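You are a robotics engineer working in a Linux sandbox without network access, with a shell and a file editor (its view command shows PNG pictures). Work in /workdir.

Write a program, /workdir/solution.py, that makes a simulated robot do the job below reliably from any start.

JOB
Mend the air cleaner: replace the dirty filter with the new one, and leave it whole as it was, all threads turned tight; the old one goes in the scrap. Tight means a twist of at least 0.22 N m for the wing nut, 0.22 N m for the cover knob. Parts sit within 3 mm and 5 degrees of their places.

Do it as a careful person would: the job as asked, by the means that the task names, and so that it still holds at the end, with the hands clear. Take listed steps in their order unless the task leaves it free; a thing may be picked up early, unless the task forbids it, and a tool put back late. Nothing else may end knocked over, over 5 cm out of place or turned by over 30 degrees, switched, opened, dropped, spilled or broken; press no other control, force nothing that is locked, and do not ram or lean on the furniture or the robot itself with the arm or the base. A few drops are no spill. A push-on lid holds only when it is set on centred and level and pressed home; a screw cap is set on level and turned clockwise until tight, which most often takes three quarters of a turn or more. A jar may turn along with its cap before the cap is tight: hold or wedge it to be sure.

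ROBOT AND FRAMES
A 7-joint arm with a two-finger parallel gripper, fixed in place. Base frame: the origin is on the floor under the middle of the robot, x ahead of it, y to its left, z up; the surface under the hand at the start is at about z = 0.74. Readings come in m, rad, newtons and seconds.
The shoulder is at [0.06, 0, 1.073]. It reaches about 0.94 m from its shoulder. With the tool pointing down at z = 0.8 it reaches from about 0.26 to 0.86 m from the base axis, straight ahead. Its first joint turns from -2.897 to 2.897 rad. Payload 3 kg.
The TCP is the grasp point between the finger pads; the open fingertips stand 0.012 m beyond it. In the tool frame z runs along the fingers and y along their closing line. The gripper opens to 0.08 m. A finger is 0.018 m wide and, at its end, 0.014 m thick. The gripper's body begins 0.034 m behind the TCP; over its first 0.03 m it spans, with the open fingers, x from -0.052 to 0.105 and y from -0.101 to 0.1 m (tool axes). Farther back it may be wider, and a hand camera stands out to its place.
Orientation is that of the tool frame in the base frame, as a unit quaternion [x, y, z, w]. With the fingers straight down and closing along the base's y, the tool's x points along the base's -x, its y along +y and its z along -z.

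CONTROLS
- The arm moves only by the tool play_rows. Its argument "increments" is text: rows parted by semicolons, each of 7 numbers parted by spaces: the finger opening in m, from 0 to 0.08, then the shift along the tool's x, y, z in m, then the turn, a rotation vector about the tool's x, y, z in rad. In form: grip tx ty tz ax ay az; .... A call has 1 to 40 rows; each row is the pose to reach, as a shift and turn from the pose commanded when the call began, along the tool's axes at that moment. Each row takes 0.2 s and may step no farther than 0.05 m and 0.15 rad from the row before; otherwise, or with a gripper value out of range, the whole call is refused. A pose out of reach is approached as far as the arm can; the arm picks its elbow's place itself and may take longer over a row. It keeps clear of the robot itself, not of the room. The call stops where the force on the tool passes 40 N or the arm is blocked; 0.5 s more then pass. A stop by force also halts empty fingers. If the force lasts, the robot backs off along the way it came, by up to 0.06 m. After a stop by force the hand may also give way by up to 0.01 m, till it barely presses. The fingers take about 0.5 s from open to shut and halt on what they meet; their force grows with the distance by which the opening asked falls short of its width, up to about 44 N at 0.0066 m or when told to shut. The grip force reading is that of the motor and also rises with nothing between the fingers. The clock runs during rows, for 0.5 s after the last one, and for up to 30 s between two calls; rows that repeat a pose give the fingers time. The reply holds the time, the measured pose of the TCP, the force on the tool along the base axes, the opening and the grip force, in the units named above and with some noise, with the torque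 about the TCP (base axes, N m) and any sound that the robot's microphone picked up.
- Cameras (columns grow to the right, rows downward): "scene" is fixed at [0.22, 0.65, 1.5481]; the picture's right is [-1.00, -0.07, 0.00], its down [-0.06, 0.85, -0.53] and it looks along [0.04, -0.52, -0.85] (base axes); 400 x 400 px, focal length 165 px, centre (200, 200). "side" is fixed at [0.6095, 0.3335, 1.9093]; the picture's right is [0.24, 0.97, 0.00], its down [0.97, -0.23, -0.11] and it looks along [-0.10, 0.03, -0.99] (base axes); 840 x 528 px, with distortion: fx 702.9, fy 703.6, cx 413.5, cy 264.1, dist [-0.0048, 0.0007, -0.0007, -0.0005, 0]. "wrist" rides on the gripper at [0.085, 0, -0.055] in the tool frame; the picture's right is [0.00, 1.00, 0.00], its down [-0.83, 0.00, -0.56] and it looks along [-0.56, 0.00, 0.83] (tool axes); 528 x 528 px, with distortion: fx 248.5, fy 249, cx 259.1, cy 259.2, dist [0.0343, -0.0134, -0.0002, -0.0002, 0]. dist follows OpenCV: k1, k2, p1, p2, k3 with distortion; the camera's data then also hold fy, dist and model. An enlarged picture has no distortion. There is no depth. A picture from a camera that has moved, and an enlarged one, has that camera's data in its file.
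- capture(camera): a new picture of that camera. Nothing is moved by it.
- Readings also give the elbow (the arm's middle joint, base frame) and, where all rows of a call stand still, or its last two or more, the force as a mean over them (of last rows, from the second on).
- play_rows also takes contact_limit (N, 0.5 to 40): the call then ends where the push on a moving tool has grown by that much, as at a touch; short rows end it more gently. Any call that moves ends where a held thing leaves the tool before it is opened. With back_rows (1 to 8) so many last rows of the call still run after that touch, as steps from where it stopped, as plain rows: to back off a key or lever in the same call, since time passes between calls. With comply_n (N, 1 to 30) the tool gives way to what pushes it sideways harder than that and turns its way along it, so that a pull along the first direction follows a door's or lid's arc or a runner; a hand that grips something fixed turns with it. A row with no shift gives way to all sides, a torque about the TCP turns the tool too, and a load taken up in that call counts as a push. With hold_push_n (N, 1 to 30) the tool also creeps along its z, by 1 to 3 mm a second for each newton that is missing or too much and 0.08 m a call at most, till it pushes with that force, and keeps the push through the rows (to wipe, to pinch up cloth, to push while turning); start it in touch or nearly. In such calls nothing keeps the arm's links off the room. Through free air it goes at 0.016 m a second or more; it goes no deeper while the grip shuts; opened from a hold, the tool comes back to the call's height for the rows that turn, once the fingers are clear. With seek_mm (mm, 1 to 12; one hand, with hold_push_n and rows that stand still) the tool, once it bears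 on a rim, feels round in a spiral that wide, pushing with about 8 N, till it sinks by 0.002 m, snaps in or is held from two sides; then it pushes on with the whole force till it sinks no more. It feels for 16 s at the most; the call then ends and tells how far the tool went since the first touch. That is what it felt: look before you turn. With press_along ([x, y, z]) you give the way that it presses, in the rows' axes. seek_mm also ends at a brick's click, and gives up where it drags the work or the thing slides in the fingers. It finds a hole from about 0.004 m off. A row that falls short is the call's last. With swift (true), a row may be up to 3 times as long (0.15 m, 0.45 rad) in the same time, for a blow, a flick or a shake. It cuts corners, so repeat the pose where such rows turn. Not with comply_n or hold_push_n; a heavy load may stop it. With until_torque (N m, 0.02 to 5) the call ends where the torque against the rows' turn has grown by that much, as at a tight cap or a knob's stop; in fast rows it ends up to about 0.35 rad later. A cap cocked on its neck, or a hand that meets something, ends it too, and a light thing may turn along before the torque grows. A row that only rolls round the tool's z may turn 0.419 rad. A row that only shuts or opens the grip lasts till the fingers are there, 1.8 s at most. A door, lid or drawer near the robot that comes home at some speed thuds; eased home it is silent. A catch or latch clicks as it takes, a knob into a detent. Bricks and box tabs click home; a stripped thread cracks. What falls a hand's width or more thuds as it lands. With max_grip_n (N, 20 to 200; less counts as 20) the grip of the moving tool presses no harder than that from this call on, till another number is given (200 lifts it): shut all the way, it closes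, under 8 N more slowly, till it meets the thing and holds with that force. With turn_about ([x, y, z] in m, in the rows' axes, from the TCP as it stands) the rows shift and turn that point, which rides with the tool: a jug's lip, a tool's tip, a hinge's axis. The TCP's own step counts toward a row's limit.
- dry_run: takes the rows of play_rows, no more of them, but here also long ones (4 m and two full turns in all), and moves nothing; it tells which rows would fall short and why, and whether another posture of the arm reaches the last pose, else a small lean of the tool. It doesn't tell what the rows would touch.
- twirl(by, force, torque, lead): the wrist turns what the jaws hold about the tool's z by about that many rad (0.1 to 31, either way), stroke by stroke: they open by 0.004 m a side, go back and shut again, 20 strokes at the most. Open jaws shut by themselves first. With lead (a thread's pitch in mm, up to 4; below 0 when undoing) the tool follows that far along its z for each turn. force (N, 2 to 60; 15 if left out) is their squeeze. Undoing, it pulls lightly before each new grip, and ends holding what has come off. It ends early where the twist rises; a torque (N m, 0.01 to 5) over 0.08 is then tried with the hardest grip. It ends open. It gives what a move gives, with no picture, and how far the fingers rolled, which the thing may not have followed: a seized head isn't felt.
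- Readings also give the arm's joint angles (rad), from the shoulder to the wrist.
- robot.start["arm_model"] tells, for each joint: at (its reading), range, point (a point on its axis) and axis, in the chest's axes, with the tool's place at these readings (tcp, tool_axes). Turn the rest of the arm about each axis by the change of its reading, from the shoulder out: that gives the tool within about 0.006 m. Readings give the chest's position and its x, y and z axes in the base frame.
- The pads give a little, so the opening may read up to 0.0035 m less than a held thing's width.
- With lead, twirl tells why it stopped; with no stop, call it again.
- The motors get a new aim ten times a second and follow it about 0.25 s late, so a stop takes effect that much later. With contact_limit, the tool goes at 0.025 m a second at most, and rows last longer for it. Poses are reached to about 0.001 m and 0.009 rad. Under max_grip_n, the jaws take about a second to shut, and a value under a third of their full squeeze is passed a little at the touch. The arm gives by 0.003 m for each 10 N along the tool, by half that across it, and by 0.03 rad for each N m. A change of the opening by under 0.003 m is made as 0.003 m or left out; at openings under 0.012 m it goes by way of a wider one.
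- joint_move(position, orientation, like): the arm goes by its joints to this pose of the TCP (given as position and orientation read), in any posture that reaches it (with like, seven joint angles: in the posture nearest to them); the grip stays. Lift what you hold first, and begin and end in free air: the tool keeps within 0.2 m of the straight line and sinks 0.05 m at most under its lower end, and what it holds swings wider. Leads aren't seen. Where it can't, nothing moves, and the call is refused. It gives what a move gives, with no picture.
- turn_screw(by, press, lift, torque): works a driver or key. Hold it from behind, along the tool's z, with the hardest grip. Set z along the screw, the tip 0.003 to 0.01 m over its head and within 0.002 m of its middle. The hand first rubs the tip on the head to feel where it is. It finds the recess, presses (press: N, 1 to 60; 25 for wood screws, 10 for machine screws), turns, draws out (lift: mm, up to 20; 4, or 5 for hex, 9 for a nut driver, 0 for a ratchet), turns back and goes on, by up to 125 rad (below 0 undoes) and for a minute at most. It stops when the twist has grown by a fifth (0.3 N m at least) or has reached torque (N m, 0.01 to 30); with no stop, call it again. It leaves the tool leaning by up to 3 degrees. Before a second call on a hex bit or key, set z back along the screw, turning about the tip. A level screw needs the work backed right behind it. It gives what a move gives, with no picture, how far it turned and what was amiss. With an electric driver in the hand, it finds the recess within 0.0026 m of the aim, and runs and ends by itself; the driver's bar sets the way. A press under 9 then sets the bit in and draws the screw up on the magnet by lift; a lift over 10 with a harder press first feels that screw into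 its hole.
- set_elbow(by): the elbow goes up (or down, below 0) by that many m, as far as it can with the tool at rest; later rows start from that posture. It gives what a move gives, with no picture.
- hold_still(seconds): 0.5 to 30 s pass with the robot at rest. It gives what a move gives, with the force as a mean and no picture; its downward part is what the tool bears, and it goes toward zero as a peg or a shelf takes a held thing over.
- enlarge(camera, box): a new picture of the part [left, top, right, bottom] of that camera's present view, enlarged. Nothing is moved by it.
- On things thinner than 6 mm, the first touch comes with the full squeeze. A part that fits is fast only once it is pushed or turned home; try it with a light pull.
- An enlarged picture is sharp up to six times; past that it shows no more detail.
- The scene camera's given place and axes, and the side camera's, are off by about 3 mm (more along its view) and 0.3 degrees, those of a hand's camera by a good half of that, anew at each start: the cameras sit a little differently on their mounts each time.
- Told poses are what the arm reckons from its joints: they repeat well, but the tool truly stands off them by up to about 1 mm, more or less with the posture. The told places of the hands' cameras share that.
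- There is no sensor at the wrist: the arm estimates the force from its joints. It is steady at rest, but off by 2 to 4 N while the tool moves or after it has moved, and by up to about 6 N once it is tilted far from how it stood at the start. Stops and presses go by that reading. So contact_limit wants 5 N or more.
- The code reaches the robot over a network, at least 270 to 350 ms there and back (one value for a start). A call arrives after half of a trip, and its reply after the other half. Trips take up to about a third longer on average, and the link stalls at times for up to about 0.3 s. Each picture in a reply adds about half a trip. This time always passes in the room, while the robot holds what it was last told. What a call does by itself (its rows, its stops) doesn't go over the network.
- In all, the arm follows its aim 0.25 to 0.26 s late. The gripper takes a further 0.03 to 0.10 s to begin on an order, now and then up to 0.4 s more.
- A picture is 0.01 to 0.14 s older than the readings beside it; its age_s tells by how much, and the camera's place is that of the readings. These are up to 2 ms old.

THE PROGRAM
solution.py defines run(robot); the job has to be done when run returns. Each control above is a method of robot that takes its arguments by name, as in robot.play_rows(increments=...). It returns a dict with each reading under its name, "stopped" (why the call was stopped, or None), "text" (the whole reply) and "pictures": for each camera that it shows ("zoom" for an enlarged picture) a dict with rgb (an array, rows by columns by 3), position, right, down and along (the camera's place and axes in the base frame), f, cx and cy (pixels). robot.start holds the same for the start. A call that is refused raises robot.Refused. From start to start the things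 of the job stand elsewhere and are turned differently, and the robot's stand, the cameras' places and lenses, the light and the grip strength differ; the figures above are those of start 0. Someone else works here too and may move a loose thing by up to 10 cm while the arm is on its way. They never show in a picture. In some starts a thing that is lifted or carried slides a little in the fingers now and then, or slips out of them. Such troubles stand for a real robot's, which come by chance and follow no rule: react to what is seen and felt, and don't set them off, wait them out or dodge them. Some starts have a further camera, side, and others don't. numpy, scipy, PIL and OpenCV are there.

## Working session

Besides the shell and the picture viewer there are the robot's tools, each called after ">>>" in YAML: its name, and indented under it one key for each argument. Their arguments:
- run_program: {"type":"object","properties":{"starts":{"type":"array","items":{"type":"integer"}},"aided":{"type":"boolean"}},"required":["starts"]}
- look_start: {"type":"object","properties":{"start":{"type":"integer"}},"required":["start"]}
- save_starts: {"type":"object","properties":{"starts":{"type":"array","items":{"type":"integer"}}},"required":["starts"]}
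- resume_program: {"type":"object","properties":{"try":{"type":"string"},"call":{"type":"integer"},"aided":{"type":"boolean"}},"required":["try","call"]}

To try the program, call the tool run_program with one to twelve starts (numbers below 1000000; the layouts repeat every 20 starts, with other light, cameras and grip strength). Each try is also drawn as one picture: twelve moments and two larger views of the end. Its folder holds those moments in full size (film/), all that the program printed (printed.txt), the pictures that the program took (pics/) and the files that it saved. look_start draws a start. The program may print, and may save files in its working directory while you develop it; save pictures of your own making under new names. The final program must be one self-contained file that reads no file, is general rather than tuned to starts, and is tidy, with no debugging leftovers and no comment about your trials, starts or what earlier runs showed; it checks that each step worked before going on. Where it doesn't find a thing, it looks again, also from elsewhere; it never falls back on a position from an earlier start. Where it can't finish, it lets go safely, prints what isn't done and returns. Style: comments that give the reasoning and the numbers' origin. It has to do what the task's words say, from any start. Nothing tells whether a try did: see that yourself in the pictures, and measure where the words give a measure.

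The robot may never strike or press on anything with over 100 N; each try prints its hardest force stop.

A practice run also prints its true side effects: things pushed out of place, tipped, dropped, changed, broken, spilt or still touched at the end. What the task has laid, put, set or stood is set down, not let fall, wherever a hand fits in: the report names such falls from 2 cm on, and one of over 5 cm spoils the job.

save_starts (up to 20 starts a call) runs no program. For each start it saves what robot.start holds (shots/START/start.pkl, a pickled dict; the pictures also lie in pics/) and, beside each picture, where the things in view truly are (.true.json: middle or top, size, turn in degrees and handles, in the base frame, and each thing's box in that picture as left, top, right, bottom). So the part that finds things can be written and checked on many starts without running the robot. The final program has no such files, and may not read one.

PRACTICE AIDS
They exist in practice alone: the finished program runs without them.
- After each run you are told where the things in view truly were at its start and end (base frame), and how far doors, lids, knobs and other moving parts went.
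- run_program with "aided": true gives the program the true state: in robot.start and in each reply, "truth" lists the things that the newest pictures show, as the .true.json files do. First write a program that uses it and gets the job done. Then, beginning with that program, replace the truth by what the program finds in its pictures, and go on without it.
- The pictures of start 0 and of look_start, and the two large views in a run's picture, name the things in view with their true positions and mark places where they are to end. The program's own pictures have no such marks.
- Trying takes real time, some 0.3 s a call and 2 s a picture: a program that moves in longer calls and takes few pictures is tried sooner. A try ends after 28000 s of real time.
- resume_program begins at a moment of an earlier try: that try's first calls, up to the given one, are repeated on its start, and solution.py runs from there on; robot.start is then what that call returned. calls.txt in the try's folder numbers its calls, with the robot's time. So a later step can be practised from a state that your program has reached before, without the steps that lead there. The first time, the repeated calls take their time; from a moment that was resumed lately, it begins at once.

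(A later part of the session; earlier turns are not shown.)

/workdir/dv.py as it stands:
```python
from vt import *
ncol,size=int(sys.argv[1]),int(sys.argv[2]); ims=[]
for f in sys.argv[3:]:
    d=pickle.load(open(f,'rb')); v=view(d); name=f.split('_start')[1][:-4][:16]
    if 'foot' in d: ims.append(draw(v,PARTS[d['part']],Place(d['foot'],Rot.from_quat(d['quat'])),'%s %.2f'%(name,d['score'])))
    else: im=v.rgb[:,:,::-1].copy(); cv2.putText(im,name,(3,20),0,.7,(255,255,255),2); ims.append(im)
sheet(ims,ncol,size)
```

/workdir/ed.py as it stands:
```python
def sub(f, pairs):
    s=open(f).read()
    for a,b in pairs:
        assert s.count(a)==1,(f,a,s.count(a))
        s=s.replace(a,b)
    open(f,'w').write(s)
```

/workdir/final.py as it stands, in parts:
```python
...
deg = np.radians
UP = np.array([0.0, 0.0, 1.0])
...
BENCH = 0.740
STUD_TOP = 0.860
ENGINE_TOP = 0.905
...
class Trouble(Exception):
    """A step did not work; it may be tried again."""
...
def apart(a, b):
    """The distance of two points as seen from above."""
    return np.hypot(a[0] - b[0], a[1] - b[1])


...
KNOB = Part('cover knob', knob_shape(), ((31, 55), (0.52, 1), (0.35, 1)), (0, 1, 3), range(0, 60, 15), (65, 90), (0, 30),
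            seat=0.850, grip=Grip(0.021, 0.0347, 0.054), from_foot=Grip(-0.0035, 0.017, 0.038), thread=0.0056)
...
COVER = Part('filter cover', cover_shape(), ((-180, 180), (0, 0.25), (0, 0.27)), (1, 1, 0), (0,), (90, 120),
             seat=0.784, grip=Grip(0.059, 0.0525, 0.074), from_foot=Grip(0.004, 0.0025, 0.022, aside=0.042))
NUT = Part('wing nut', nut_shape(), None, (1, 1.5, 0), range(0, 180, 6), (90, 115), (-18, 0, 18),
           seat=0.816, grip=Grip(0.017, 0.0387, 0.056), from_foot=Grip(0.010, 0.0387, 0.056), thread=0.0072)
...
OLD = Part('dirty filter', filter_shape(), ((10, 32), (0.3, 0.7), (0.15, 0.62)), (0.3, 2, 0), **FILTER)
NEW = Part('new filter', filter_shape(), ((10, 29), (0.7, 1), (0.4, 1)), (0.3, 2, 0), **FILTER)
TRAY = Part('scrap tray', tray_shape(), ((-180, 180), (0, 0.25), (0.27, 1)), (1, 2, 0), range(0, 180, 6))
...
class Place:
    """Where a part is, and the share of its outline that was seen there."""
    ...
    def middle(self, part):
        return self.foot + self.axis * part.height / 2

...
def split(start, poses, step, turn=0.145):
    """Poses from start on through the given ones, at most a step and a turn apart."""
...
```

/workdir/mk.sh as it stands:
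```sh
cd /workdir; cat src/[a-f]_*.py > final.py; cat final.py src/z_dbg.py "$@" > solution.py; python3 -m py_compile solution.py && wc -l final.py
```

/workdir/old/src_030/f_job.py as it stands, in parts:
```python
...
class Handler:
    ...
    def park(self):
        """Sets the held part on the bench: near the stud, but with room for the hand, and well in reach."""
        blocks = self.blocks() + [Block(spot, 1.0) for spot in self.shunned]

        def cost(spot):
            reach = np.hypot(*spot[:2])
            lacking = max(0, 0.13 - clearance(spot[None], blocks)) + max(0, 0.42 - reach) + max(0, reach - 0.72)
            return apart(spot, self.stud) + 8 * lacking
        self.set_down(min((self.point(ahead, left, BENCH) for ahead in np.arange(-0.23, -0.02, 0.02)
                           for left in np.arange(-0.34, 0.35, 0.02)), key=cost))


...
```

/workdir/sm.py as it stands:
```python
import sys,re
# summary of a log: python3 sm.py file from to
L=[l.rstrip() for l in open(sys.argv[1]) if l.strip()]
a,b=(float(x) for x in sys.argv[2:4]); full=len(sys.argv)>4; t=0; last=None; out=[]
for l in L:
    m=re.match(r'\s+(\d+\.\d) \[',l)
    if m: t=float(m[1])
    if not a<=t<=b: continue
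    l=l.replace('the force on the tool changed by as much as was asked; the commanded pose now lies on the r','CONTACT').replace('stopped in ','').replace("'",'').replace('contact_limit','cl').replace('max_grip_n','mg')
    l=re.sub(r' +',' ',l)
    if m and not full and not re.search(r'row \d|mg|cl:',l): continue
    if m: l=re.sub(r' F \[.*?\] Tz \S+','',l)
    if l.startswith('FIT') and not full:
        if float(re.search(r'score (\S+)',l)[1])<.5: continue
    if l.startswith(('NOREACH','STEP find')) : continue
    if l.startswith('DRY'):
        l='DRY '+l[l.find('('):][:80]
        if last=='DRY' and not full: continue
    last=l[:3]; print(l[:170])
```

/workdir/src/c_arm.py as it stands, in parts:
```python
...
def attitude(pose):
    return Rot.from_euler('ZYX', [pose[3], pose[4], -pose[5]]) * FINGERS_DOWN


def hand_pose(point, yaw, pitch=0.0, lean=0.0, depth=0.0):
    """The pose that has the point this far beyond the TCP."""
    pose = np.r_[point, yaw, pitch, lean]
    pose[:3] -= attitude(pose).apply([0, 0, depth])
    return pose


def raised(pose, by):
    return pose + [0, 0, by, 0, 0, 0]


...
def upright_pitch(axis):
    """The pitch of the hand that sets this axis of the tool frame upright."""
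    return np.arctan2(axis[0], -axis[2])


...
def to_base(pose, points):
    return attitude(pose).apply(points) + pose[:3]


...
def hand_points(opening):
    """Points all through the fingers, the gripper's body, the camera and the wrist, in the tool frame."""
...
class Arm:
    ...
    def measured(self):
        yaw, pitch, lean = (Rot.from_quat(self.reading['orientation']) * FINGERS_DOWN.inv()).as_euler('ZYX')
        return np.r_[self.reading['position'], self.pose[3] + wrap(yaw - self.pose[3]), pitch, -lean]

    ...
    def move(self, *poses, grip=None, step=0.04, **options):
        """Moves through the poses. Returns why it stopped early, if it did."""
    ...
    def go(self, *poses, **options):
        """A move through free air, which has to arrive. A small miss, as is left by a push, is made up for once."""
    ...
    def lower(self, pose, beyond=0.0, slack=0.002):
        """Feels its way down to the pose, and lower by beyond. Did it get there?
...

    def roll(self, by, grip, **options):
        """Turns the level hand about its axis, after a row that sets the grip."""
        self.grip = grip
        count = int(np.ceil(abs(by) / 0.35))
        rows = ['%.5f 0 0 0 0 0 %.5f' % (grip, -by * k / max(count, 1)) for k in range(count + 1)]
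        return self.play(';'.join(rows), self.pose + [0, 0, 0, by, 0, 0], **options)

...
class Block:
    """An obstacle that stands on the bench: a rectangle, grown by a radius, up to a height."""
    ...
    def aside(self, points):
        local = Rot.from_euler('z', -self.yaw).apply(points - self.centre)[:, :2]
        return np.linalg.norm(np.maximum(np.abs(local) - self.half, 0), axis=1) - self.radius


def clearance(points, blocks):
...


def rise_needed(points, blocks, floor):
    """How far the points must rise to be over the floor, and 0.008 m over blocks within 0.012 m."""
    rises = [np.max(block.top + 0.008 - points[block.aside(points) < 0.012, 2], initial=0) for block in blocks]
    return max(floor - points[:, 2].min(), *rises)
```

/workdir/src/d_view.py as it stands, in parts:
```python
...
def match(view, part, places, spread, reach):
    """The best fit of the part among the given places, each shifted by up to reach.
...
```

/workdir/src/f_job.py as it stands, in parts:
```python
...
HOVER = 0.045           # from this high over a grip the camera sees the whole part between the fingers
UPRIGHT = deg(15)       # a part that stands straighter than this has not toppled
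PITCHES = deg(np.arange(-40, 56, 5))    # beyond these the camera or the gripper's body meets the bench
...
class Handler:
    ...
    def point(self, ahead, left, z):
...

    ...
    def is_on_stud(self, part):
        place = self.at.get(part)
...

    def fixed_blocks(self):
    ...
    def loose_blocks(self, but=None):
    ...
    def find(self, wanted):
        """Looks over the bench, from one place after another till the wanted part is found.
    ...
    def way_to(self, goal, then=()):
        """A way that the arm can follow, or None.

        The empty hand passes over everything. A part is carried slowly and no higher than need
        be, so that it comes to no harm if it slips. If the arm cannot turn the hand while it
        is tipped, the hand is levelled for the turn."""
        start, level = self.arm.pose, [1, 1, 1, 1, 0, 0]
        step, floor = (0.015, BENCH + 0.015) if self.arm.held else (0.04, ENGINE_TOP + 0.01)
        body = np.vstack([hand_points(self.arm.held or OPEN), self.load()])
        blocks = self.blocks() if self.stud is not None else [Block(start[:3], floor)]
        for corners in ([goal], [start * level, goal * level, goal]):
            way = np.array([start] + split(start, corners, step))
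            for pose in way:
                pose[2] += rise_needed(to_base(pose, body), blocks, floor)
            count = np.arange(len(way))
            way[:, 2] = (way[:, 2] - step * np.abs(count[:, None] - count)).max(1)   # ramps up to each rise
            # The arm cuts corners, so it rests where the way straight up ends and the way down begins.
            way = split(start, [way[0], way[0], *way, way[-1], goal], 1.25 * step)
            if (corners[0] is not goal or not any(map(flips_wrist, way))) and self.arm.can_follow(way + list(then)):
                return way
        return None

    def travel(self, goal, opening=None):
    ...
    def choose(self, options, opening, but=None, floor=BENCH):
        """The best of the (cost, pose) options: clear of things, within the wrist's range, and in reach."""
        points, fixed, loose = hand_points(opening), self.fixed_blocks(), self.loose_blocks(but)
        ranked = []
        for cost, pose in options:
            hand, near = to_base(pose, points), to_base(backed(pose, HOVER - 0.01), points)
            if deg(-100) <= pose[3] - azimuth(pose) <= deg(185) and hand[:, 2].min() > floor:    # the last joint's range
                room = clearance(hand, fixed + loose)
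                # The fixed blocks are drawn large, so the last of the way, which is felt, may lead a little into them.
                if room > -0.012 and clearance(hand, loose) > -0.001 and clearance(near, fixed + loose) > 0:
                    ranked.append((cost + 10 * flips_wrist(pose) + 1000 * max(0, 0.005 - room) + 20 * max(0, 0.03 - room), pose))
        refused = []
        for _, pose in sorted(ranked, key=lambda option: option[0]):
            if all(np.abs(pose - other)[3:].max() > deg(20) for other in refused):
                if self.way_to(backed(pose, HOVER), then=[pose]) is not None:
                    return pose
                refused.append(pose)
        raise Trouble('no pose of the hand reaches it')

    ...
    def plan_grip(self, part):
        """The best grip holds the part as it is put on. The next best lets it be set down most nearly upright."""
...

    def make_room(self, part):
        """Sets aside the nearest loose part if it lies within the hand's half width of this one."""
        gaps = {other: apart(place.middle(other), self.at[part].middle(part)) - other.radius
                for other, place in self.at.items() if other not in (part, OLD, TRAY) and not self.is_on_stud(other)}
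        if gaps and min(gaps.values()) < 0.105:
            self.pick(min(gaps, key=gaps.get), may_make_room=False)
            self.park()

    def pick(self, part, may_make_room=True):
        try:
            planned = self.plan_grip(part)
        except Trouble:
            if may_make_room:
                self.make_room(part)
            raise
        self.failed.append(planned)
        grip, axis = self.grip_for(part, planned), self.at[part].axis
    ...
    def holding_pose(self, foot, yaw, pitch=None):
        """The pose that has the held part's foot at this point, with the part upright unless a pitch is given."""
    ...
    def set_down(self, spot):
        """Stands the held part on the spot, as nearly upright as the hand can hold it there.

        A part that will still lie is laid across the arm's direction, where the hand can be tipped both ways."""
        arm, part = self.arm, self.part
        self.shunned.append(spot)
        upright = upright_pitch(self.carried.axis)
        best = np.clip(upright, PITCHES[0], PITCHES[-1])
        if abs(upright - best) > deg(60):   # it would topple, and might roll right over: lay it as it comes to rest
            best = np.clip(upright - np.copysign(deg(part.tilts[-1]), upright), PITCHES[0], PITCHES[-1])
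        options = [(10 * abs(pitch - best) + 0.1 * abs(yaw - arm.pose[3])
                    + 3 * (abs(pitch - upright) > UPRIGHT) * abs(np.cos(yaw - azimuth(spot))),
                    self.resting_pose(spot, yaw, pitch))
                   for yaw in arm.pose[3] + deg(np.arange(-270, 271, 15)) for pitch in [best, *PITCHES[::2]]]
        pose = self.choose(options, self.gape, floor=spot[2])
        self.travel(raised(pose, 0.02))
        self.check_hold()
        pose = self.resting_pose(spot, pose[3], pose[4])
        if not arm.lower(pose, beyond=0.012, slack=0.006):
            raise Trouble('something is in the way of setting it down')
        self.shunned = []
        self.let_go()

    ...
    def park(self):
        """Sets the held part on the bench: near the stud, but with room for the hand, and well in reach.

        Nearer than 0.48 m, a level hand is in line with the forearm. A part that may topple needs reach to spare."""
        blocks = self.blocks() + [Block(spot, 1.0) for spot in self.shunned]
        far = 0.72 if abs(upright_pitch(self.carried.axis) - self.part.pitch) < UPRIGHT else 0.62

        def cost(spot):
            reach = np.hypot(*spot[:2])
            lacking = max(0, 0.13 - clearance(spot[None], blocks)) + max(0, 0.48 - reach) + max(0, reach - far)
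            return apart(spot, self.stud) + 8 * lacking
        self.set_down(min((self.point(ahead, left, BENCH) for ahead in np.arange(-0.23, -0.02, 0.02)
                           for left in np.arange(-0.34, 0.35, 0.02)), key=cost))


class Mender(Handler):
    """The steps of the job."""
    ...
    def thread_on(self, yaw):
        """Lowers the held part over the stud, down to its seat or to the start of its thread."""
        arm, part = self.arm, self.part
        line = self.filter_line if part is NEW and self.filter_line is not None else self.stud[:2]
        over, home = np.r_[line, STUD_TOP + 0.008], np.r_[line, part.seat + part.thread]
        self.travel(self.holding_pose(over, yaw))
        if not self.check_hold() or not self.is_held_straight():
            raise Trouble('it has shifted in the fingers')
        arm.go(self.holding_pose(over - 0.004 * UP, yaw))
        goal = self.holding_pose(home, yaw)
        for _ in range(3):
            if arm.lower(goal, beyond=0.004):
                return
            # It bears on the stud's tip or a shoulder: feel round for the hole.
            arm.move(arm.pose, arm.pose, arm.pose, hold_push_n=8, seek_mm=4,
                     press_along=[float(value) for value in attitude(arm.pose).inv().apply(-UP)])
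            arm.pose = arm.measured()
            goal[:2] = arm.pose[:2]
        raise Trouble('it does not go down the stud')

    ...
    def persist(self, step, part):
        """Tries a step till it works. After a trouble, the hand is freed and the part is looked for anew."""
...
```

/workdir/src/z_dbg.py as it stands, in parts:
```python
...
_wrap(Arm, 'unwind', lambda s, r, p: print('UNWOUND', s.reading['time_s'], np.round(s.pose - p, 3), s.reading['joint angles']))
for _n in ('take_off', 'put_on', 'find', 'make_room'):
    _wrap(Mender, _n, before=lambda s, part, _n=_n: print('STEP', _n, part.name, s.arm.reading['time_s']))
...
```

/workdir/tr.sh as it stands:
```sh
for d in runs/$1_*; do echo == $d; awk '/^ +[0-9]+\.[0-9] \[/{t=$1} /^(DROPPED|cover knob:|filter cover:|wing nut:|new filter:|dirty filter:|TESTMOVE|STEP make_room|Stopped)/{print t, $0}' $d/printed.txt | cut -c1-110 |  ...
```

```bash
cd /workdir && python3 sm.py runs/034_start62/printed.txt 398 560 | cut -c1-190 | head -70; ls runs/034_start62/*.pkl | sed -n 25,45p
```

```text
FIT 24 wing nut 30 score 0.82 [0.3476 0.3221 0.7391] tilt 0.3
STEP take_off dirty filter 398.7
UNWOUND 405.2 [ 0. -0. -0. -0. -0.002 -0.002] [0.044, -0.841, 0.264, 2.752, 0.211, 1.218, 0.155]
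FIT 26 scrap tray 30 score 0.73 [ 0.5778 -0.1247 0.7391] tilt 1.1
CHOSE [0.573 0.102 0.814] [150. 35. 0.] room -0.003
FIT 27 dirty filter 1 score 0.93 [0.5762 0.1004 0.7839] tilt 1.1
 420.6 [0.5732 0.1019 0.814 ] [149.6 35. 0. ] {cl: 5} -> [0.5732, 0.1019, 0.8139] g 0.0737 0.0 q [ 8 -99 25 -46]
 422.3 [0.5732 0.1019 0.814 ] [149.6 35. 0. ] {mg: 200} -> [0.5729, 0.1022, 0.8139] g 0.0551 37.9 q [ 8 -99 25 -46]
FIT 28 dirty filter 7 score 0.80 [0.5761 0.1007 0.7839] tilt 0.5
INHAND [-15.1 0. 26.3] [35.7 0.2]
CHOSE [ 0.58 -0.127 0.774] [-45. 36. 0.] room 0.007
dirty filter: it slipped in the fingers
UNWOUND 438.2 [ 0. 0. -0.001 -0.002 0. -0.002] [0.049, -0.838, 0.26, 2.752, 0.206, 1.216, 0.164]
FIT 32 dirty filter 24 score 0.59 [0.5952 0.0255 0.7783] tilt 126.5
FIT 32 dirty filter 518 score 0.81 [0.6162 0.0254 0.7551] tilt 40.0
STEP take_off dirty filter 441.3
UNWOUND 449.6 [ 0. -0. 0. -0. 0.002 0. ] [0.054, -0.836, 0.255, 2.749, 0.201, 1.22, 0.166]
FIT 34 dirty filter 1 score 0.81 [0.6163 0.0253 0.7552] tilt 40.0
FIT 35 scrap tray 30 score 0.76 [ 0.5796 -0.1257 0.7383] tilt 0.8
CHOSE [0.598 0.023 0.78 ] [158. 15. 18.] room -0.006
FIT 36 dirty filter 1 score 0.76 [0.6117 0.0261 0.7559] tilt 40.6
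 466.8 [0.5931 0.0243 0.7802] [157.1 15. 17.8] {cl: 5} -> [0.5892, 0.0229, 0.7921] g 0.0739 0.0 q [ 33 37 -8 -199] row 8: the force on the tool passed its limit at 40 N (
 468.1 [0.5931 0.0243 0.7802] [157.1 15. 17.8] {cl: 5} -> [0.5897, 0.0231, 0.7921] g 0.0739 0.1 q [ 33 37 -8 -199] row 2: CONTACTo
dirty filter: something is in the way of the fingers
UNWOUND 478.0 [-0. -0. 0. -0. -0.002 -0.004] [0.042, -0.841, 0.265, 2.752, 0.213, 1.22, 0.155]
FIT 38 dirty filter 1 score 0.81 [0.616 0.025 0.755] tilt 40.0
STEP take_off dirty filter 481.1
UNWOUND 485.7 [ 0. -0. 0. -0. -0.002 -0.004] [0.047, -0.841, 0.26, 2.752, 0.208, 1.218, 0.157]
FIT 40 dirty filter 1 score 0.81 [0.6164 0.0253 0.7552] tilt 40.1
FIT 41 scrap tray 30 score 0.73 [ 0.5802 -0.126 0.7379] tilt 0.8
CHOSE [0.598 0.023 0.78 ] [-22. -15. -18.] room -0.006
FIT 42 dirty filter 1 score 0.87 [0.6127 0.0257 0.7558] tilt 40.2
 499.9 [0.5942 0.0238 0.7802] [-22.8 -15. -17.8] {cl: 5} -> [0.5893, 0.021, 0.7931] g 0.0739 0.0 q [ 24 73 -3 -49] row 7: CONTACTo
 501.1 [0.5942 0.0238 0.7802] [-22.8 -15. -17.8] {cl: 5} -> [0.5895, 0.0214, 0.7931] g 0.0739 0.0 q [ 24 73 -3 -49] row 2: CONTACTo
dirty filter: something is in the way of the fingers
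UNWOUND 507.6 [ 0. -0. -0. -0. -0.004 -0.006] [0.045, -0.843, 0.264, 2.756, 0.213, 1.215, 0.157]
FIT 44 dirty filter 1 score 0.81 [0.616 0.0252 0.7552] tilt 40.0
STEP take_off dirty filter 510.8
UNWOUND 515.3 [ 0. -0. 0. -0. 0.002 0.002] [0.049, -0.836, 0.26, 2.749, 0.204, 1.222, 0.164]
FIT 46 dirty filter 1 score 0.81 [0.6164 0.0252 0.7551] tilt 39.9
FIT 47 scrap tray 30 score 0.73 [ 0.5803 -0.126 0.7379] tilt 0.7
CHOSE [0.598 0.023 0.78 ] [158. 15. 18.] room -0.006
FIT 48 dirty filter 1 score 0.75 [0.6119 0.0259 0.7558] tilt 40.6
 532.2 [0.5932 0.0241 0.7801] [157.1 15. 17.8] {cl: 5} -> [0.5879, 0.0225, 0.7922] g 0.0739 0.0 q [ 33 39 -8 -201] row 7: the force on the tool passed its limit at 40 N (
 533.4 [0.5932 0.0241 0.7801] [157.1 15. 17.8] {cl: 5} -> [0.5884, 0.0224, 0.7922] g 0.0739 0.1 q [ 33 39 -8 -200] row 2: CONTACTo
dirty filter: something is in the way of the fingers
UNWOUND 543.3 [-0. 0. 0. -0. -0.002 -0. ] [0.038, -0.841, 0.271, 2.751, 0.213, 1.22, 0.155]
FIT 50 dirty filter 1 score 0.81 [0.6164 0.0254 0.7552] tilt 40.1
STEP take_off dirty filter 546.5
UNWOUND 551.0 [-0. 0. -0. 0.002 0. -0. ] [0.045, -0.84, 0.265, 2.751, 0.208, 1.22, 0.157]
FIT 52 dirty filter 1 score 0.81 [0.6165 0.025 0.7551] tilt 40.0
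FIT 53 scrap tray 30 score 0.78 [ 0.5801 -0.1265 0.7376] tilt 0.8
CHOSE [0.598 0.023 0.78 ] [-22. -15. -18.] room -0.006
runs/034_start62/d025_wide.pkl
runs/034_start62/d026_scrap-tray.pkl
runs/034_start62/d027_dirty-filter.pkl
runs/034_start62/d028_dirty-filter.pkl
runs/034_start62/d029_wide.pkl
runs/034_start62/d030_dirty-filter.pkl
runs/034_start62/d031_dirty-filter.pkl
runs/034_start62/d032_dirty-filter.pkl
runs/034_start62/d033_wide.pkl
runs/034_start62/d034_dirty-filter.pkl
runs/034_start62/d035_scrap-tray.pkl
runs/034_start62/d036_dirty-filter.pkl
runs/034_start62/d037_wide.pkl
runs/034_start62/d038_dirty-filter.pkl
runs/034_start62/d039_wide.pkl
runs/034_start62/d040_dirty-filter.pkl
runs/034_start62/d041_scrap-tray.pkl
runs/034_start62/d042_dirty-filter.pkl
runs/034_start62/d043_wide.pkl
runs/034_start62/d044_dirty-filter.pkl
runs/034_start62/d045_wide.pkl
```

View /workdir/runs/034_start62/film.png

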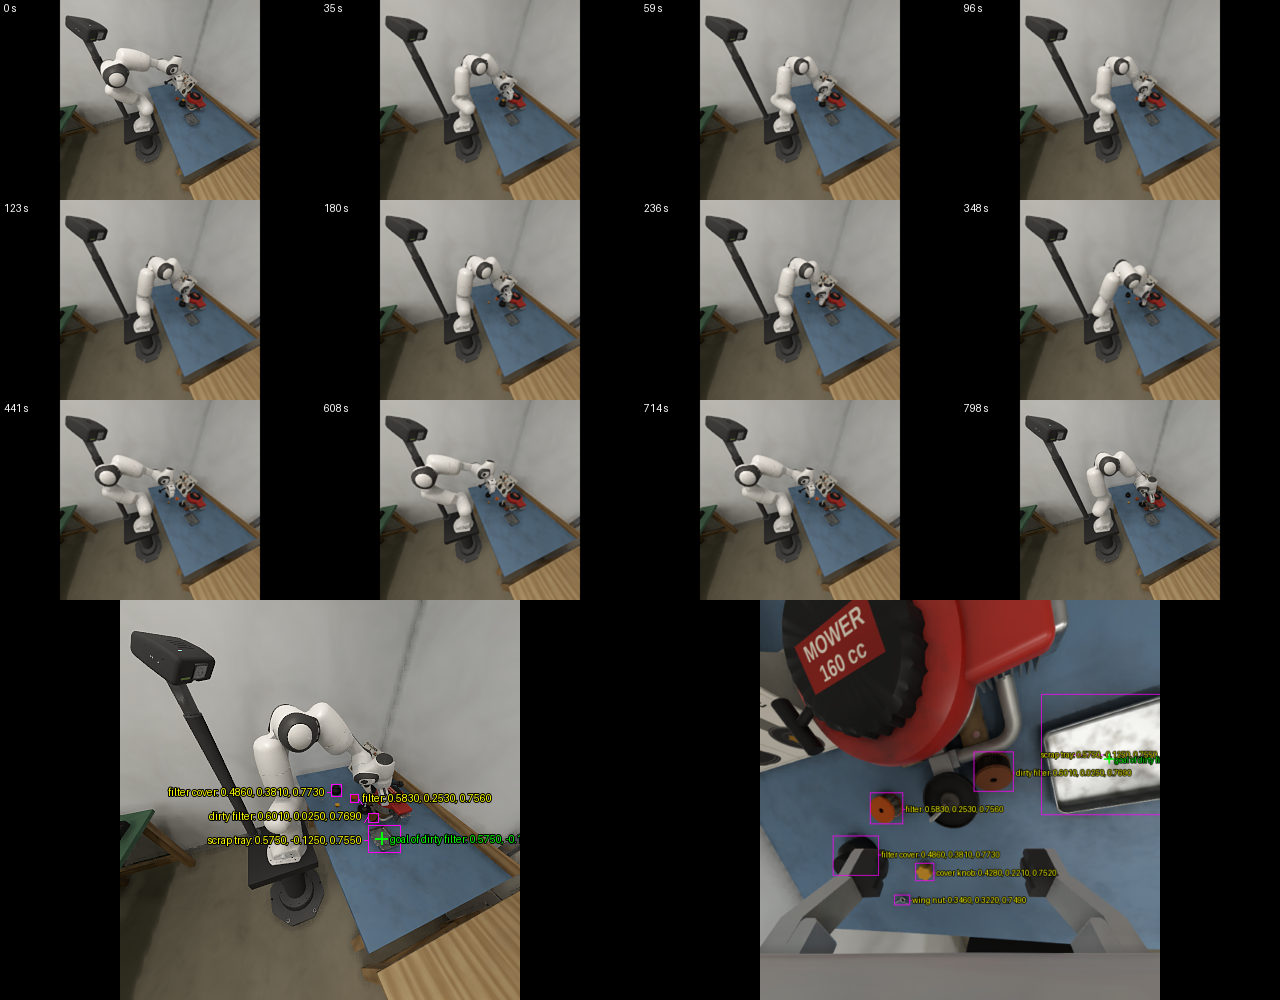

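```bash
cd /workdir && python3 - <<'EOF'
import glob,re
for f in sorted(glob.glob('runs/*/printed.txt')):
    L=open(f).read().split('\n')
    if any('DROPPED' in l for l in L): continue
    for i,l in enumerate(L):
        if re.match(r'(cover knob|filter cover|wing nut|new filter|dirty filter): (it slipped|it has shifted)',l) and ' / ' not in l:
            prev=[x for x in L[:i] if re.match(r'\s+\d+\.\d \[',x)][-1]
            nxt=[x for x in L[i:i+40] if x.startswith('FIT') and float(re.search(r'score (\S+)',x)[1])>.6][:1]
            cl=[x for x in L if x.startswith('CLEANER')][-1:]
            print(f[5:-12],l[:40],'|',re.sub(r' +',' ',prev)[:95],'|',nxt and nxt[0][4:75],'|',cl and cl[0][12:])
EOF
awk '/^STEP take_off dirty/{f=1} f' runs/034_start62/printed.txt | sed -n 14,19p | cut -c1-200
```

```text
026_start34 filter cover: it slipped in the fingers |  198.8 [0.3551 0.4721 0.8192] [44.2 0.1 0. ] -> [0.4776, 0.6189, 0.9259] F [-0.6, 1.7, 0.6] Tz  | 23 filter cover 1 score 0.83 [0.4861 0.6143 0.7942] tilt 11.6 ERR [ 2.8 |  [0.4776 0.6171 0.8504] heading 44.2
027_start34 dirty filter: it slipped in the fingers |  380.3 [0.6349 0.4559 0.7994] [179.3 25. 0. ] -> [0.4753, 0.6177, 0.8982] F [0.7, 0.9, -1.2] Tz | 37 dirty filter 24 score 0.62 [0.4781 0.7459 0.771 ] tilt 101.2 ERR [ 1 |  [0.4776 0.6171 0.8504] heading 44.3
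028_start45 filter cover: it slipped in the fingers |  197.7 [0.186 0.6948 0.8184] [45.2 -0.1 0. ] -> [0.2734, 0.6363, 0.8269] F [0.2, -0.2, -2.7] Tz | 22 filter cover 2 score 0.85 [0.2886 0.6353 0.7376] tilt 0.2  |  [0.4047 0.5477 0.8479] heading 45.2
028_start49 filter cover: it slipped in the fingers |  192.5 [0.2774 0.6309 0.8192] [45.8 0.4 0. ] -> [0.4426, 0.5127, 0.9259] F [-1.2, -0.5, -0.2] T | [] |  [0.4449 0.5145 0.8493] heading 45.8
034_start57 dirty filter: it slipped in the fingers |  425.9 [0.607 0.3547 0.7939] [-1.1 35.9 0. ] -> [0.5281, 0.4283, 0.8739] F [-0.4, -2.0, -1.0] T | 31 dirty filter 2 score 0.76 [0.5175 0.4504 0.7373] tilt 0.5  |  [0.4404 0.5104 0.8488] heading 43.9
034_start62 dirty filter: it slipped in the fingers |  431.1 [ 0.5799 -0.127 0.7943] [-45.4 35.7 0. ] -> [0.5761, -0.0186, 0.8732] F [-0.5, 1.7, -0.9 | 32 dirty filter 518 score 0.81 [0.6162 0.0254 0.7551] tilt 40.0  |  [0.5762 0.0992 0.8502] heading -0.4
FIT 28 dirty filter 7 score 0.80 [0.5761 0.1007 0.7839] tilt 0.5 
INHAND [-15.1   0.   26.3] [35.7  0.2]
CHOSE [ 0.58  -0.127  0.774] [-45.  36.   0.] room 0.007
    431.1 [ 0.5799 -0.127   0.7943] [-45.4  35.7   0. ]  -> [0.5761, -0.0186, 0.8732] F [-0.5, 1.7, -0.9] Tz 0.07 g 0.0 28.0 q [  5 -26  71 -26]  
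dirty filter: it slipped in the fingers
    432.5 [ 0.5763 -0.0187  0.8734] [46.9 35.   0. ]  -> [0.5761, -0.0186, 0.8732] F [-0.5, 1.7, -0.9] Tz 0.07 g 0.0742 0.0 q [  5 -26  71 -26]  
```

```bash
cd /workdir && python3 dv.py 3 450 runs/034_start62/d029_wide.pkl runs/034_start62/d032_dirty-filter.pkl runs/034_start62/d036_dirty-filter.pkl runs/034_start62/d042_dirty-filter.pkl runs/034_start62/d027_dirty-filter.pkl runs/034_start62/d031_dirty-filter.pkl
```

```text
(no output)
```

View /workdir/v.png

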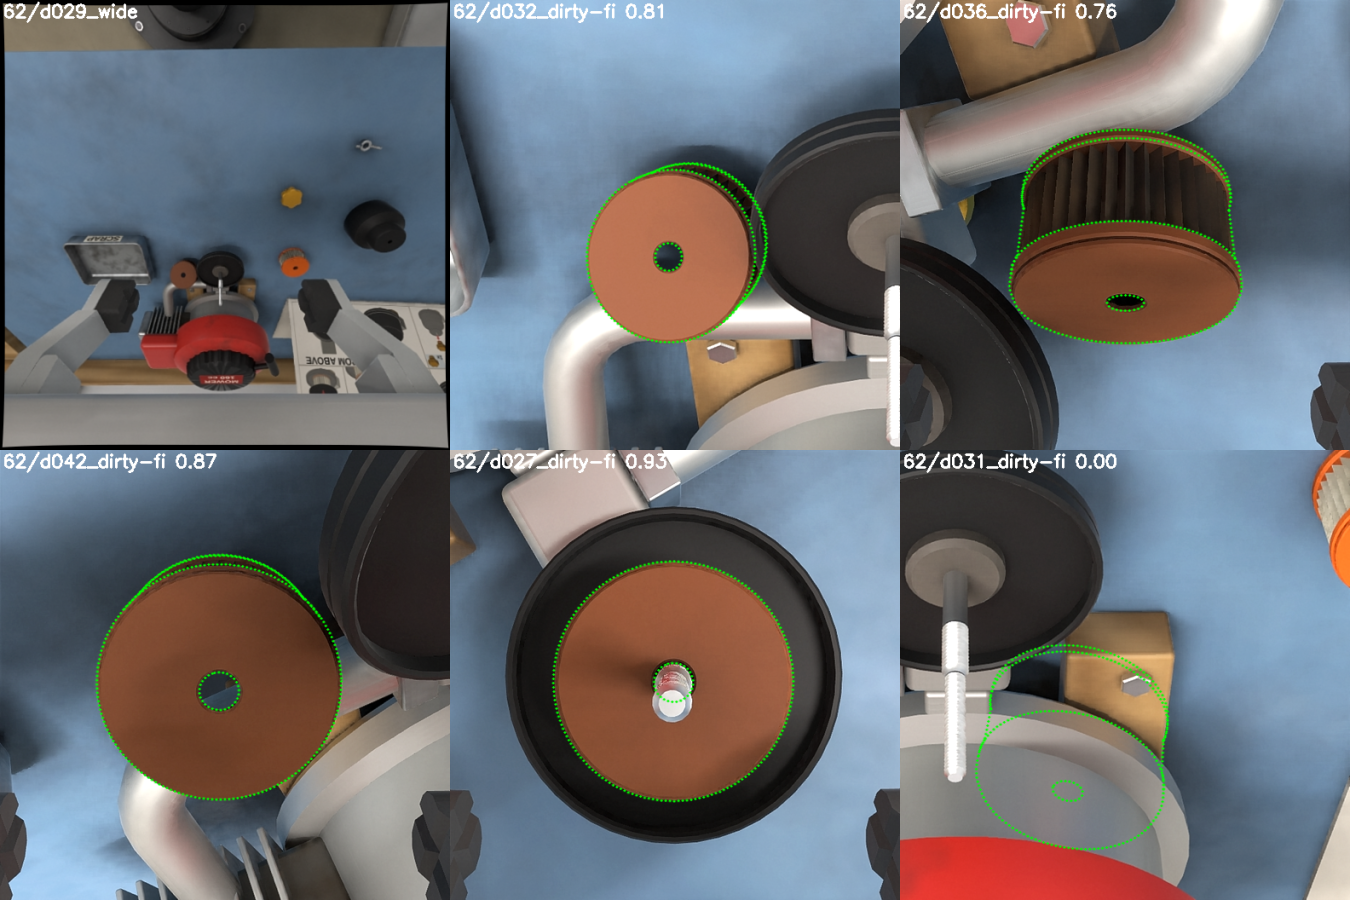

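```bash
cd /workdir && python3 - <<'EOF'
import glob,re,numpy as np
n=0
for f in sorted(glob.glob('runs/0[23]*/printed.txt')):
    L=open(f).read().split('\n'); last=None; t=0; name=''
    for i,l in enumerate(L):
        m=re.match(r'\s+(\d+\.\d) \[.* g (\S+) (\S+)',l)
        if m:
            t=m[1]
            if float(m[3])<5: last=None
        if l.startswith('FIT'): name=l[4:45]
        if l.startswith('INHAND'):
            v=np.array([float(x) for x in re.findall(r'-?\d+\.\d*',l)])
            if last is not None:
                n+=1
                if np.linalg.norm(v[:3]-last[:3])>2.5: print(f[5:-12],t,name,last,v)
            last=v
print(n)
EOF
```

```text
029_start13 319.4 42 cover knob 28 score 0.72 [0.36   0.422 [-10.5  -0.2  24.6  29.3  -0.9] [-7.2  0.  23.9 27.8 -0.9]
029_start16 290.1 36 cover knob 28 score 0.50 [0.3955 0.440 [  -2.5    0.5    1.3 -140.1   -4.7] [   2.9    0.3   -1.7 -139.8   -1.7]
029_start16 546.3 82 cover knob 28 score 0.78 [0.2987 0.615 [-7.2 -0.6 27.6 21.   3.6] [-4.6  0.2 25.7 24.   0.7]
029_start2 375.5 50 cover knob 28 score 0.72 [0.5503 0.339 [-5.9 -0.1 28.7 20.6  1.8] [-2.6  0.5 26.1 23.7 -1. ]
029_start5 464.3 69 cover knob 28 score 0.89 [0.3356 0.384 [ 10.6  -0.1  22.6 -32.7  -0.1] [  8.2  -0.   24.6 -33.6  -0.4]
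031_start0 440.2 55 cover knob 28 score 0.67 [0.3962 0.15  [-4.9 -0.4 29.5 34.  -1.4] [ -5.8   4.4  24.9  46.2 -13.9]
031_start13 648.4 103 filter cover 7 score 0.80 [0.2432 0.5 [ -1.8 -39.8  -6.6 146.6  -2. ] [ -3.5 -41.3  -2.6 145.4  -1.1]
031_start16 2708.7 586 filter cover 7 score 0.68 [0.3962 0.4 [-53.9  -5.6  21.8  81.4   4.9] [-50.7  -5.2  36.   67.6   4.9]
031_start2 1237.1 183 wing nut 7 score 0.52 [0.4055 0.1028  [  12.2    0.3    5.5 -124.6    1. ] [   7.     0.    12.2 -100.2    1.4]
031_start2 1304.1 199 wing nut 7 score 0.58 [0.3966 0.0927  [  14.7    0.4    3.1 -126.     0.3] [  18.1    0.4   -0.  -126.5    0.5]
031_start2 1336.6 207 wing nut 7 score 0.74 [0.397  0.0946  [  14.3    0.3    3.9 -111.    -0.8] [  16.9    0.3    1.5 -112.4   -0.8]
031_start2 1383.0 217 wing nut 7 score 0.76 [0.3968 0.0937  [  15.6    0.4    2.9 -115.3   -1. ] [  18.5    0.3    0.2 -116.7   -0.4]
031_start2 1434.1 225 wing nut 7 score 0.73 [0.3977 0.0943  [  14.8    0.3    4.4 -110.5   -1.4] [  17.2    0.4    2.1 -112.1   -1.3]
031_start2 1483.6 233 wing nut 7 score 0.74 [0.397  0.0934  [  15.6    0.6    2.1 -116.    -1.5] [  18.5    0.5   -0.5 -117.3   -1.5]
031_start2 1546.5 245 wing nut 7 score 0.71 [0.3991 0.1062  [  5.6   0.2  16.7 -66.5  -0.6] [  7.7   0.4  15.3 -67.4  -1.7]
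031_start5 454.5 63 cover knob 28 score 0.76 [0.3333 0.385 [ 15.8  -0.2  13.3 -41.8   0.1] [ 13.1  -0.2  15.3 -41.   -0.6]
033_start13 506.2 71 filter cover 7 score 0.72 [0.3384 0.44 [ -6.  -41.5  -0.  138.5  -0.9] [ -4.6 -41.5  -2.3 140.7  -0.6]
033_start13 896.4 146 filter cover 7 score 0.74 [0.3383 0.4 [ -5.9 -41.2   1.  137.6  -0.4] [ -4.2 -41.4  -1.1 139.8   0.8]
033_start13 1311.3 189 wing nut 7 score 0.52 [0.3545 0.4262  [-10.7  -0.9   1.6 117.2   2.1] [-16.2  -0.2   3.2 125.5  -1.2]
033_start13 1432.0 211 wing nut 7 score 0.57 [0.3539 0.4256  [-12.7  -0.8   2.  117.    0.5] [-17.8  -1.1   4.3 120.2   2.7]
033_start16 1006.9 120 wing nut 7 score 0.68 [0.3899 0.4627  [  5.7   0.   17.2 -66.9   1.3] [  8.4   0.   15.1 -68.8   2.2]
033_start16 1090.0 135 wing nut 7 score 0.70 [0.3886 0.4635  [  5.5   0.5  17.6 -68.8  -0.6] [  8.6   0.8  14.5 -75.1  -1.1]
033_start5 495.5 67 filter cover 7 score 0.79 [0.3071 0.40 [ -6.8 -42.6   3.4 138.3   1.1] [ -4.4 -41.2  -1.3 139.8   0.7]
034_start57 461.8 36 dirty filter 7 score 0.58 [0.6051 0.35 [  9.2   0.5  28.1 -20.5  -0.4] [  0.9   0.2   8.3 161.8   0.5]
371
```

```bash
cd /workdir && grep -n -E " 43[0-9]\.[0-9]| 44[01]\.[0-9]" runs/034_start62/calls.txt | cut -c1-120; head -3 runs/034_start62/calls.txt | cut -c1-150; grep -E "^(CAL|CLEANER)" runs/034_start62/printed.txt
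python3 - <<'EOF'
from ed import sub
sub('src/c_arm.py', [('''def rise_needed(points, blocks, floor):
    """How far the points must rise to be over the floor, and 0.008 m over blocks within 0.012 m."""
    rises = [np.max(block.top + 0.008 - points[block.aside(points) < 0.012, 2], initial=0) for block in blocks]
''', '''def rise_needed(points, blocks, floor, margin):
    """How far the points must rise to be over the floor, and by the margin over blocks within 0.012 m."""
    rises = [np.max(block.top + margin - points[block.aside(points) < 0.012, 2], initial=0) for block in blocks]
''')])
sub('src/f_job.py', [
("UPRIGHT = deg(15) ", "SAG = 0.02              # a carried part is kept this far over things, as it may slide down in the fingers\nUPRIGHT = deg(15) "),
("""        step, floor = (0.015, BENCH + 0.015) if self.arm.held else (0.04, ENGINE_TOP + 0.01)
""", """        step, floor, margin = (0.015, BENCH + SAG, SAG) if self.arm.held else (0.04, ENGINE_TOP + 0.01, 0.008)
"""),
("rise_needed(to_base(pose, body), blocks, floor)", "rise_needed(to_base(pose, body), blocks, floor, margin)"),
("        self.travel(raised(pose, 0.02))\n", "        self.travel(raised(pose, SAG))\n"),
("np.r_[line, STUD_TOP + 0.008]", "np.r_[line, STUD_TOP + SAG]"),
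("        arm.go(self.holding_pose(over - 0.004 * UP, yaw))\n", "        arm.go(self.holding_pose(np.r_[line, STUD_TOP + 0.004], yaw))\n"),
('''        points, fixed, loose = hand_points(opening), self.fixed_blocks(), self.loose_blocks(but)
        ranked = []
''', '''        points, fixed, loose = hand_points(opening), self.fixed_blocks(), self.loose_blocks(but)
        # The fixed blocks are drawn large. For a part within one, the last of the way, which is felt, may lead into it.
        least = -0.012 if but and min(block.aside(self.at[but].middle(but)[None]) for block in fixed) < 0 else -0.001
        ranked = []
'''),
('''                # The fixed blocks are drawn large, so the last of the way, which is felt, may lead a little into them.
                if room > -0.012 and''', '''                if room > least and'''),
('''    def make_room(self, part):
        """Sets aside the nearest loose part if it lies within the hand's half width of this one."""
        gaps = {other: apart(place.middle(other), self.at[part].middle(part)) - other.radius
                for other, place in self.at.items() if other not in (part, OLD, TRAY) and not self.is_on_stud(other)}
        if gaps and min(gaps.values()) < 0.105:
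            self.pick(min(gaps, key=gaps.get), may_make_room=False)
            self.park()

    def pick(self, part, may_make_room=True):
        try:
            planned = self.plan_grip(part)
        except Trouble:
            if may_make_room:
                self.make_room(part)
            raise
''', '''    def drag_clear(self, part):
        """Presses on a part with the shut fingers and draws it 0.08 m toward open bench."""
        arm, place = self.arm, self.at[part]
        blocks, points = self.fixed_blocks() + self.loose_blocks(part), place.points(part)
        top = points[points[:, 2] > points[:, 2].max() - 0.003].mean(0)
        start, shares = np.r_[place.middle(part)[:2], BENCH], (0.25, 0.5, 0.75, 1)
        way = min((0.08 * np.array([np.cos(angle), np.sin(angle), 0]) for angle in deg(np.arange(0, 360, 15))),
                  key=lambda way: sum(crowding(start + share * way, blocks) / share for share in shares))
        options = []
        for yaw, pitch, lean in product(np.arange(-105, 200, 15), (0, 20, 40, -20), (0, 20, -20)):
            pose = hand_pose(top, self.heading + deg(yaw), deg(pitch), deg(lean), depth=0.012)
            hand = to_base(pose, hand_points(0.0))
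            if all(clearance(hand + share * way, blocks) > 0 for share in shares[1::2]):
                options.append((abs(pose[4]) + abs(pose[5]), pose))
        pose = self.choose(options, 0.0, but=part)
        self.travel(raised(pose, 0.02), 0.0)
        arm.lower(pose, beyond=0.01)
        arm.press(5, arm.pose + np.r_[way, 0, 0, 0], step=0.004)
        self.failed = []

    def pick(self, part):
        try:
            if len(self.failed) >= 3 and apart(self.at[part].middle(part), self.stud) > part.radius:
                raise Trouble('no grip gets it where it lies')
            planned = self.plan_grip(part)
        except Trouble:
            if apart(self.at[part].middle(part), self.stud) > part.radius:
                self.drag_clear(part)
            raise
'''),
('''        """Sets the held part on the bench: near the stud, but with room for the hand, and well in reach.

        Nearer than 0.48 m, a level hand is in line with the forearm. A part that may topple needs reach to spare."""
        blocks = self.blocks() + [Block(spot, 1.0) for spot in self.shunned]
        far = 0.72 if abs(upright_pitch(self.carried.axis) - self.part.pitch) < UPRIGHT else 0.62

        def cost(spot):
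            reach = np.hypot(*spot[:2])
            lacking = max(0, 0.13 - clearance(spot[None], blocks)) + max(0, 0.48 - reach) + max(0, reach - far)
            return apart(spot, self.stud) + 8 * lacking
        self.set_down(min((self.point(ahead, left, BENCH) for ahead in np.arange(-0.23, -0.02, 0.02)
                           for left in np.arange(-0.34, 0.35, 0.02)), key=cost))
''', '''        """Sets the held part on the bench: near the stud, but with room for the hand, and well in reach."""
        blocks = self.blocks() + [Block(spot, 1.0) for spot in self.shunned]
        upright = abs(upright_pitch(self.carried.axis) - self.part.pitch) < UPRIGHT
        spots = [self.point(ahead, left, BENCH) for ahead in np.arange(-0.23, -0.02, 0.02) for left in np.arange(-0.34, 0.35, 0.02)]
        self.set_down(min(spots, key=lambda spot: apart(spot, self.stud) + 8 * crowding(spot, blocks, upright)))
'''),
('''            arm.move(arm.pose, arm.pose, arm.pose, hold_push_n=8, seek_mm=4,
                     press_along=[float(value) for value in attitude(arm.pose).inv().apply(-UP)])
            arm.pose = arm.measured()
''', '''            arm.press(8, arm.pose, arm.pose, arm.pose, seek_mm=4)
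'''),
])
sub('src/c_arm.py', [('''    def roll(self, by, grip, **options):''', '''    def press(self, force, *poses, **options):
        """Moves through the poses while it presses down, as far as what is under it gives way."""
        self.move(*poses, hold_push_n=force, press_along=attitude(self.pose).inv().apply(-UP).tolist(), **options)
        self.pose = self.measured()

    def roll(self, by, grip, **options):'''),
('''def rise_needed(''', '''def crowding(spot, blocks, upright=False):
    """How far a spot on the bench falls short of having room for the hand, and of being well in reach.

    Nearer than 0.48 m, a level hand is in line with the forearm. A toppled part needs reach to spare."""
    reach = np.hypot(*spot[:2])
    return max(0, 0.13 - clearance(spot[None], blocks)) + max(0, 0.48 - reach, reach - (0.72 if upright else 0.62))


def rise_needed(''')])
sub('src/z_dbg.py', [("'make_room'", "'drag_clear'")])
EOF
sed -i 's/STEP make_room/STEP drag_clear/' tr.sh
cat > t_res.py <<'EOF'

def run(robot):
    import types
    start = dict(robot.capture(camera='wrist')); start.update({k: v for k, v in robot.hold_still(seconds=.5).items() if k != 'pictures'})
    robot.start = start
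    m = Mender(robot); arm = m.arm
    m.stud = np.array([.5755, .1, .85]); m.heading = deg(-.4)
    I = Rot.identity()
    m.at = {TRAY: Place(np.array([.578, -.125, .739]), I), NEW: Place(np.array([.583, .253, .74]), I), COVER: Place(np.array([.486, .381, .74]), I),
            NUT: Place(np.array([.346, .322, .74]), I), KNOB: Place(np.array([.428, .221, .74]), I)}
    m.part = OLD; m.screwed = set(); m.gape = .074
    m.find(OLD)
    m.persist(m.take_off, OLD)
    print(' ' * 1400)
EOF
sh mk.sh t_res.py
```

```text
184:184 431.1 s hold_still
185:185 432.5 s play_rows
186:186 433.6 s play_rows
187:187 435.4 s play_rows
188:188 438.2 s joint_move
189:189 438.5 s dry_run
190:190 438.9 s dry_run
191:191 441.3 s play_rows
192:192 441.6 s capture
1 1.6 s dry_run
2 1.9 s dry_run
3 4.4 s play_rows
CLEANER True [0.5762 0.0992 0.8502] heading -0.4
CAL [0.5756 0.1001 0.85  ] [ 1.1 -0.5 -0.7 -4.   0.1 -0.3]
1511 final.py
```

>>> resume_program:
  try: "034_start62"
  call: 191
  aided: true

```text
start 62: the program ran to its end; ended at 587 s after 111 calls; force stops 3, the hardest at 40 N; side effects: none; picture: runs/035_start62/film.png
truly, at the start (base frame, m): filter middle [0.583, 0.253, 0.756], turned -9.0 degrees; filter cover middle [0.575, 0.1, 0.817], turned -90.0 degrees; cover knob middle [0.575, 0.1, 0.862], turned -90.0 degrees; scrap top [0.575, -0.125, 0.744], turned -90.0 degrees
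truly, at the end (base frame, m): filter middle [0.583, 0.253, 0.756], turned -9.0 degrees; filter cover middle [0.486, 0.381, 0.773], turned -90.0 degrees; cover knob middle [0.428, 0.221, 0.752], turned 155.0 degrees; dirty filter middle [0.582, -0.144, 0.76], turned -126.0 degrees; scrap top [0.581, -0.145, 0.744], turned -88.0 degrees; scrap tray middle [0.581, -0.145, 0.755], turned -88.0 degrees
uetilt 34 yaw 0
INHAND [-0.1 -1.3 30.1] [-0.3  0.7]
CHOSE [ 0.581 -0.143  0.774] [149.  -0.   0.] room 0.012
    580.5 [ 0.5811 -0.1435  0.7944] [148.6  -0.3   0. ]  -> [0.5814, -0.1433, 0.7949] F [-1.0, 1.6, -0.9] Tz -0.03 g 0.0551 37.8 q [-118  -70   52 -121]  
FIT 27 dirty filter 7 score 0.76 [ 0.5819 -0.1422  0.7641] tilt 0.4 ERR [-0.2  1.7 -2.4] truetilt 1 yaw 0
INHAND [-0.5 -1.2 30.5] [-0.2  0.6]
    583.5 [ 0.5815 -0.1436  0.7628] [148.6  -0.3   0. ] {'contact_limit': 5} -> [0.5811, -0.1435, 0.7728] F [-0.5, 0.5, 0.9] Tz -0.14 g 0.0551 37.7 q [-121  -72   50 -120] stopped in row 7: the force on the tool changed by as much as was asked; the commanded pose now lies on the ro 
    584.7 [ 0.5814 -0.1435  0.7728] [148.6  -0.3  -0. ]  -> [0.5811, -0.1435, 0.7728] F [-0.4, 0.6, 0.5] Tz -0.14 g 0.0742 0.1 q [-121  -72   50 -120]  
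    586.0 [ 0.5816 -0.1437  0.8178] [148.6  -0.3  -0. ]  -> [0.5812, -0.1439, 0.818] F [0.6, 0.6, -2.0] Tz 0.0 g 0.0742 0.2 q [-115  -67   53 -122]  
FIT 28 dirty filter 1 score 0.82 [ 0.5823 -0.1425  0.7414] tilt 0.4 ERR [ 0.2  1.6 -2.6] truetilt 0 yaw 0
```

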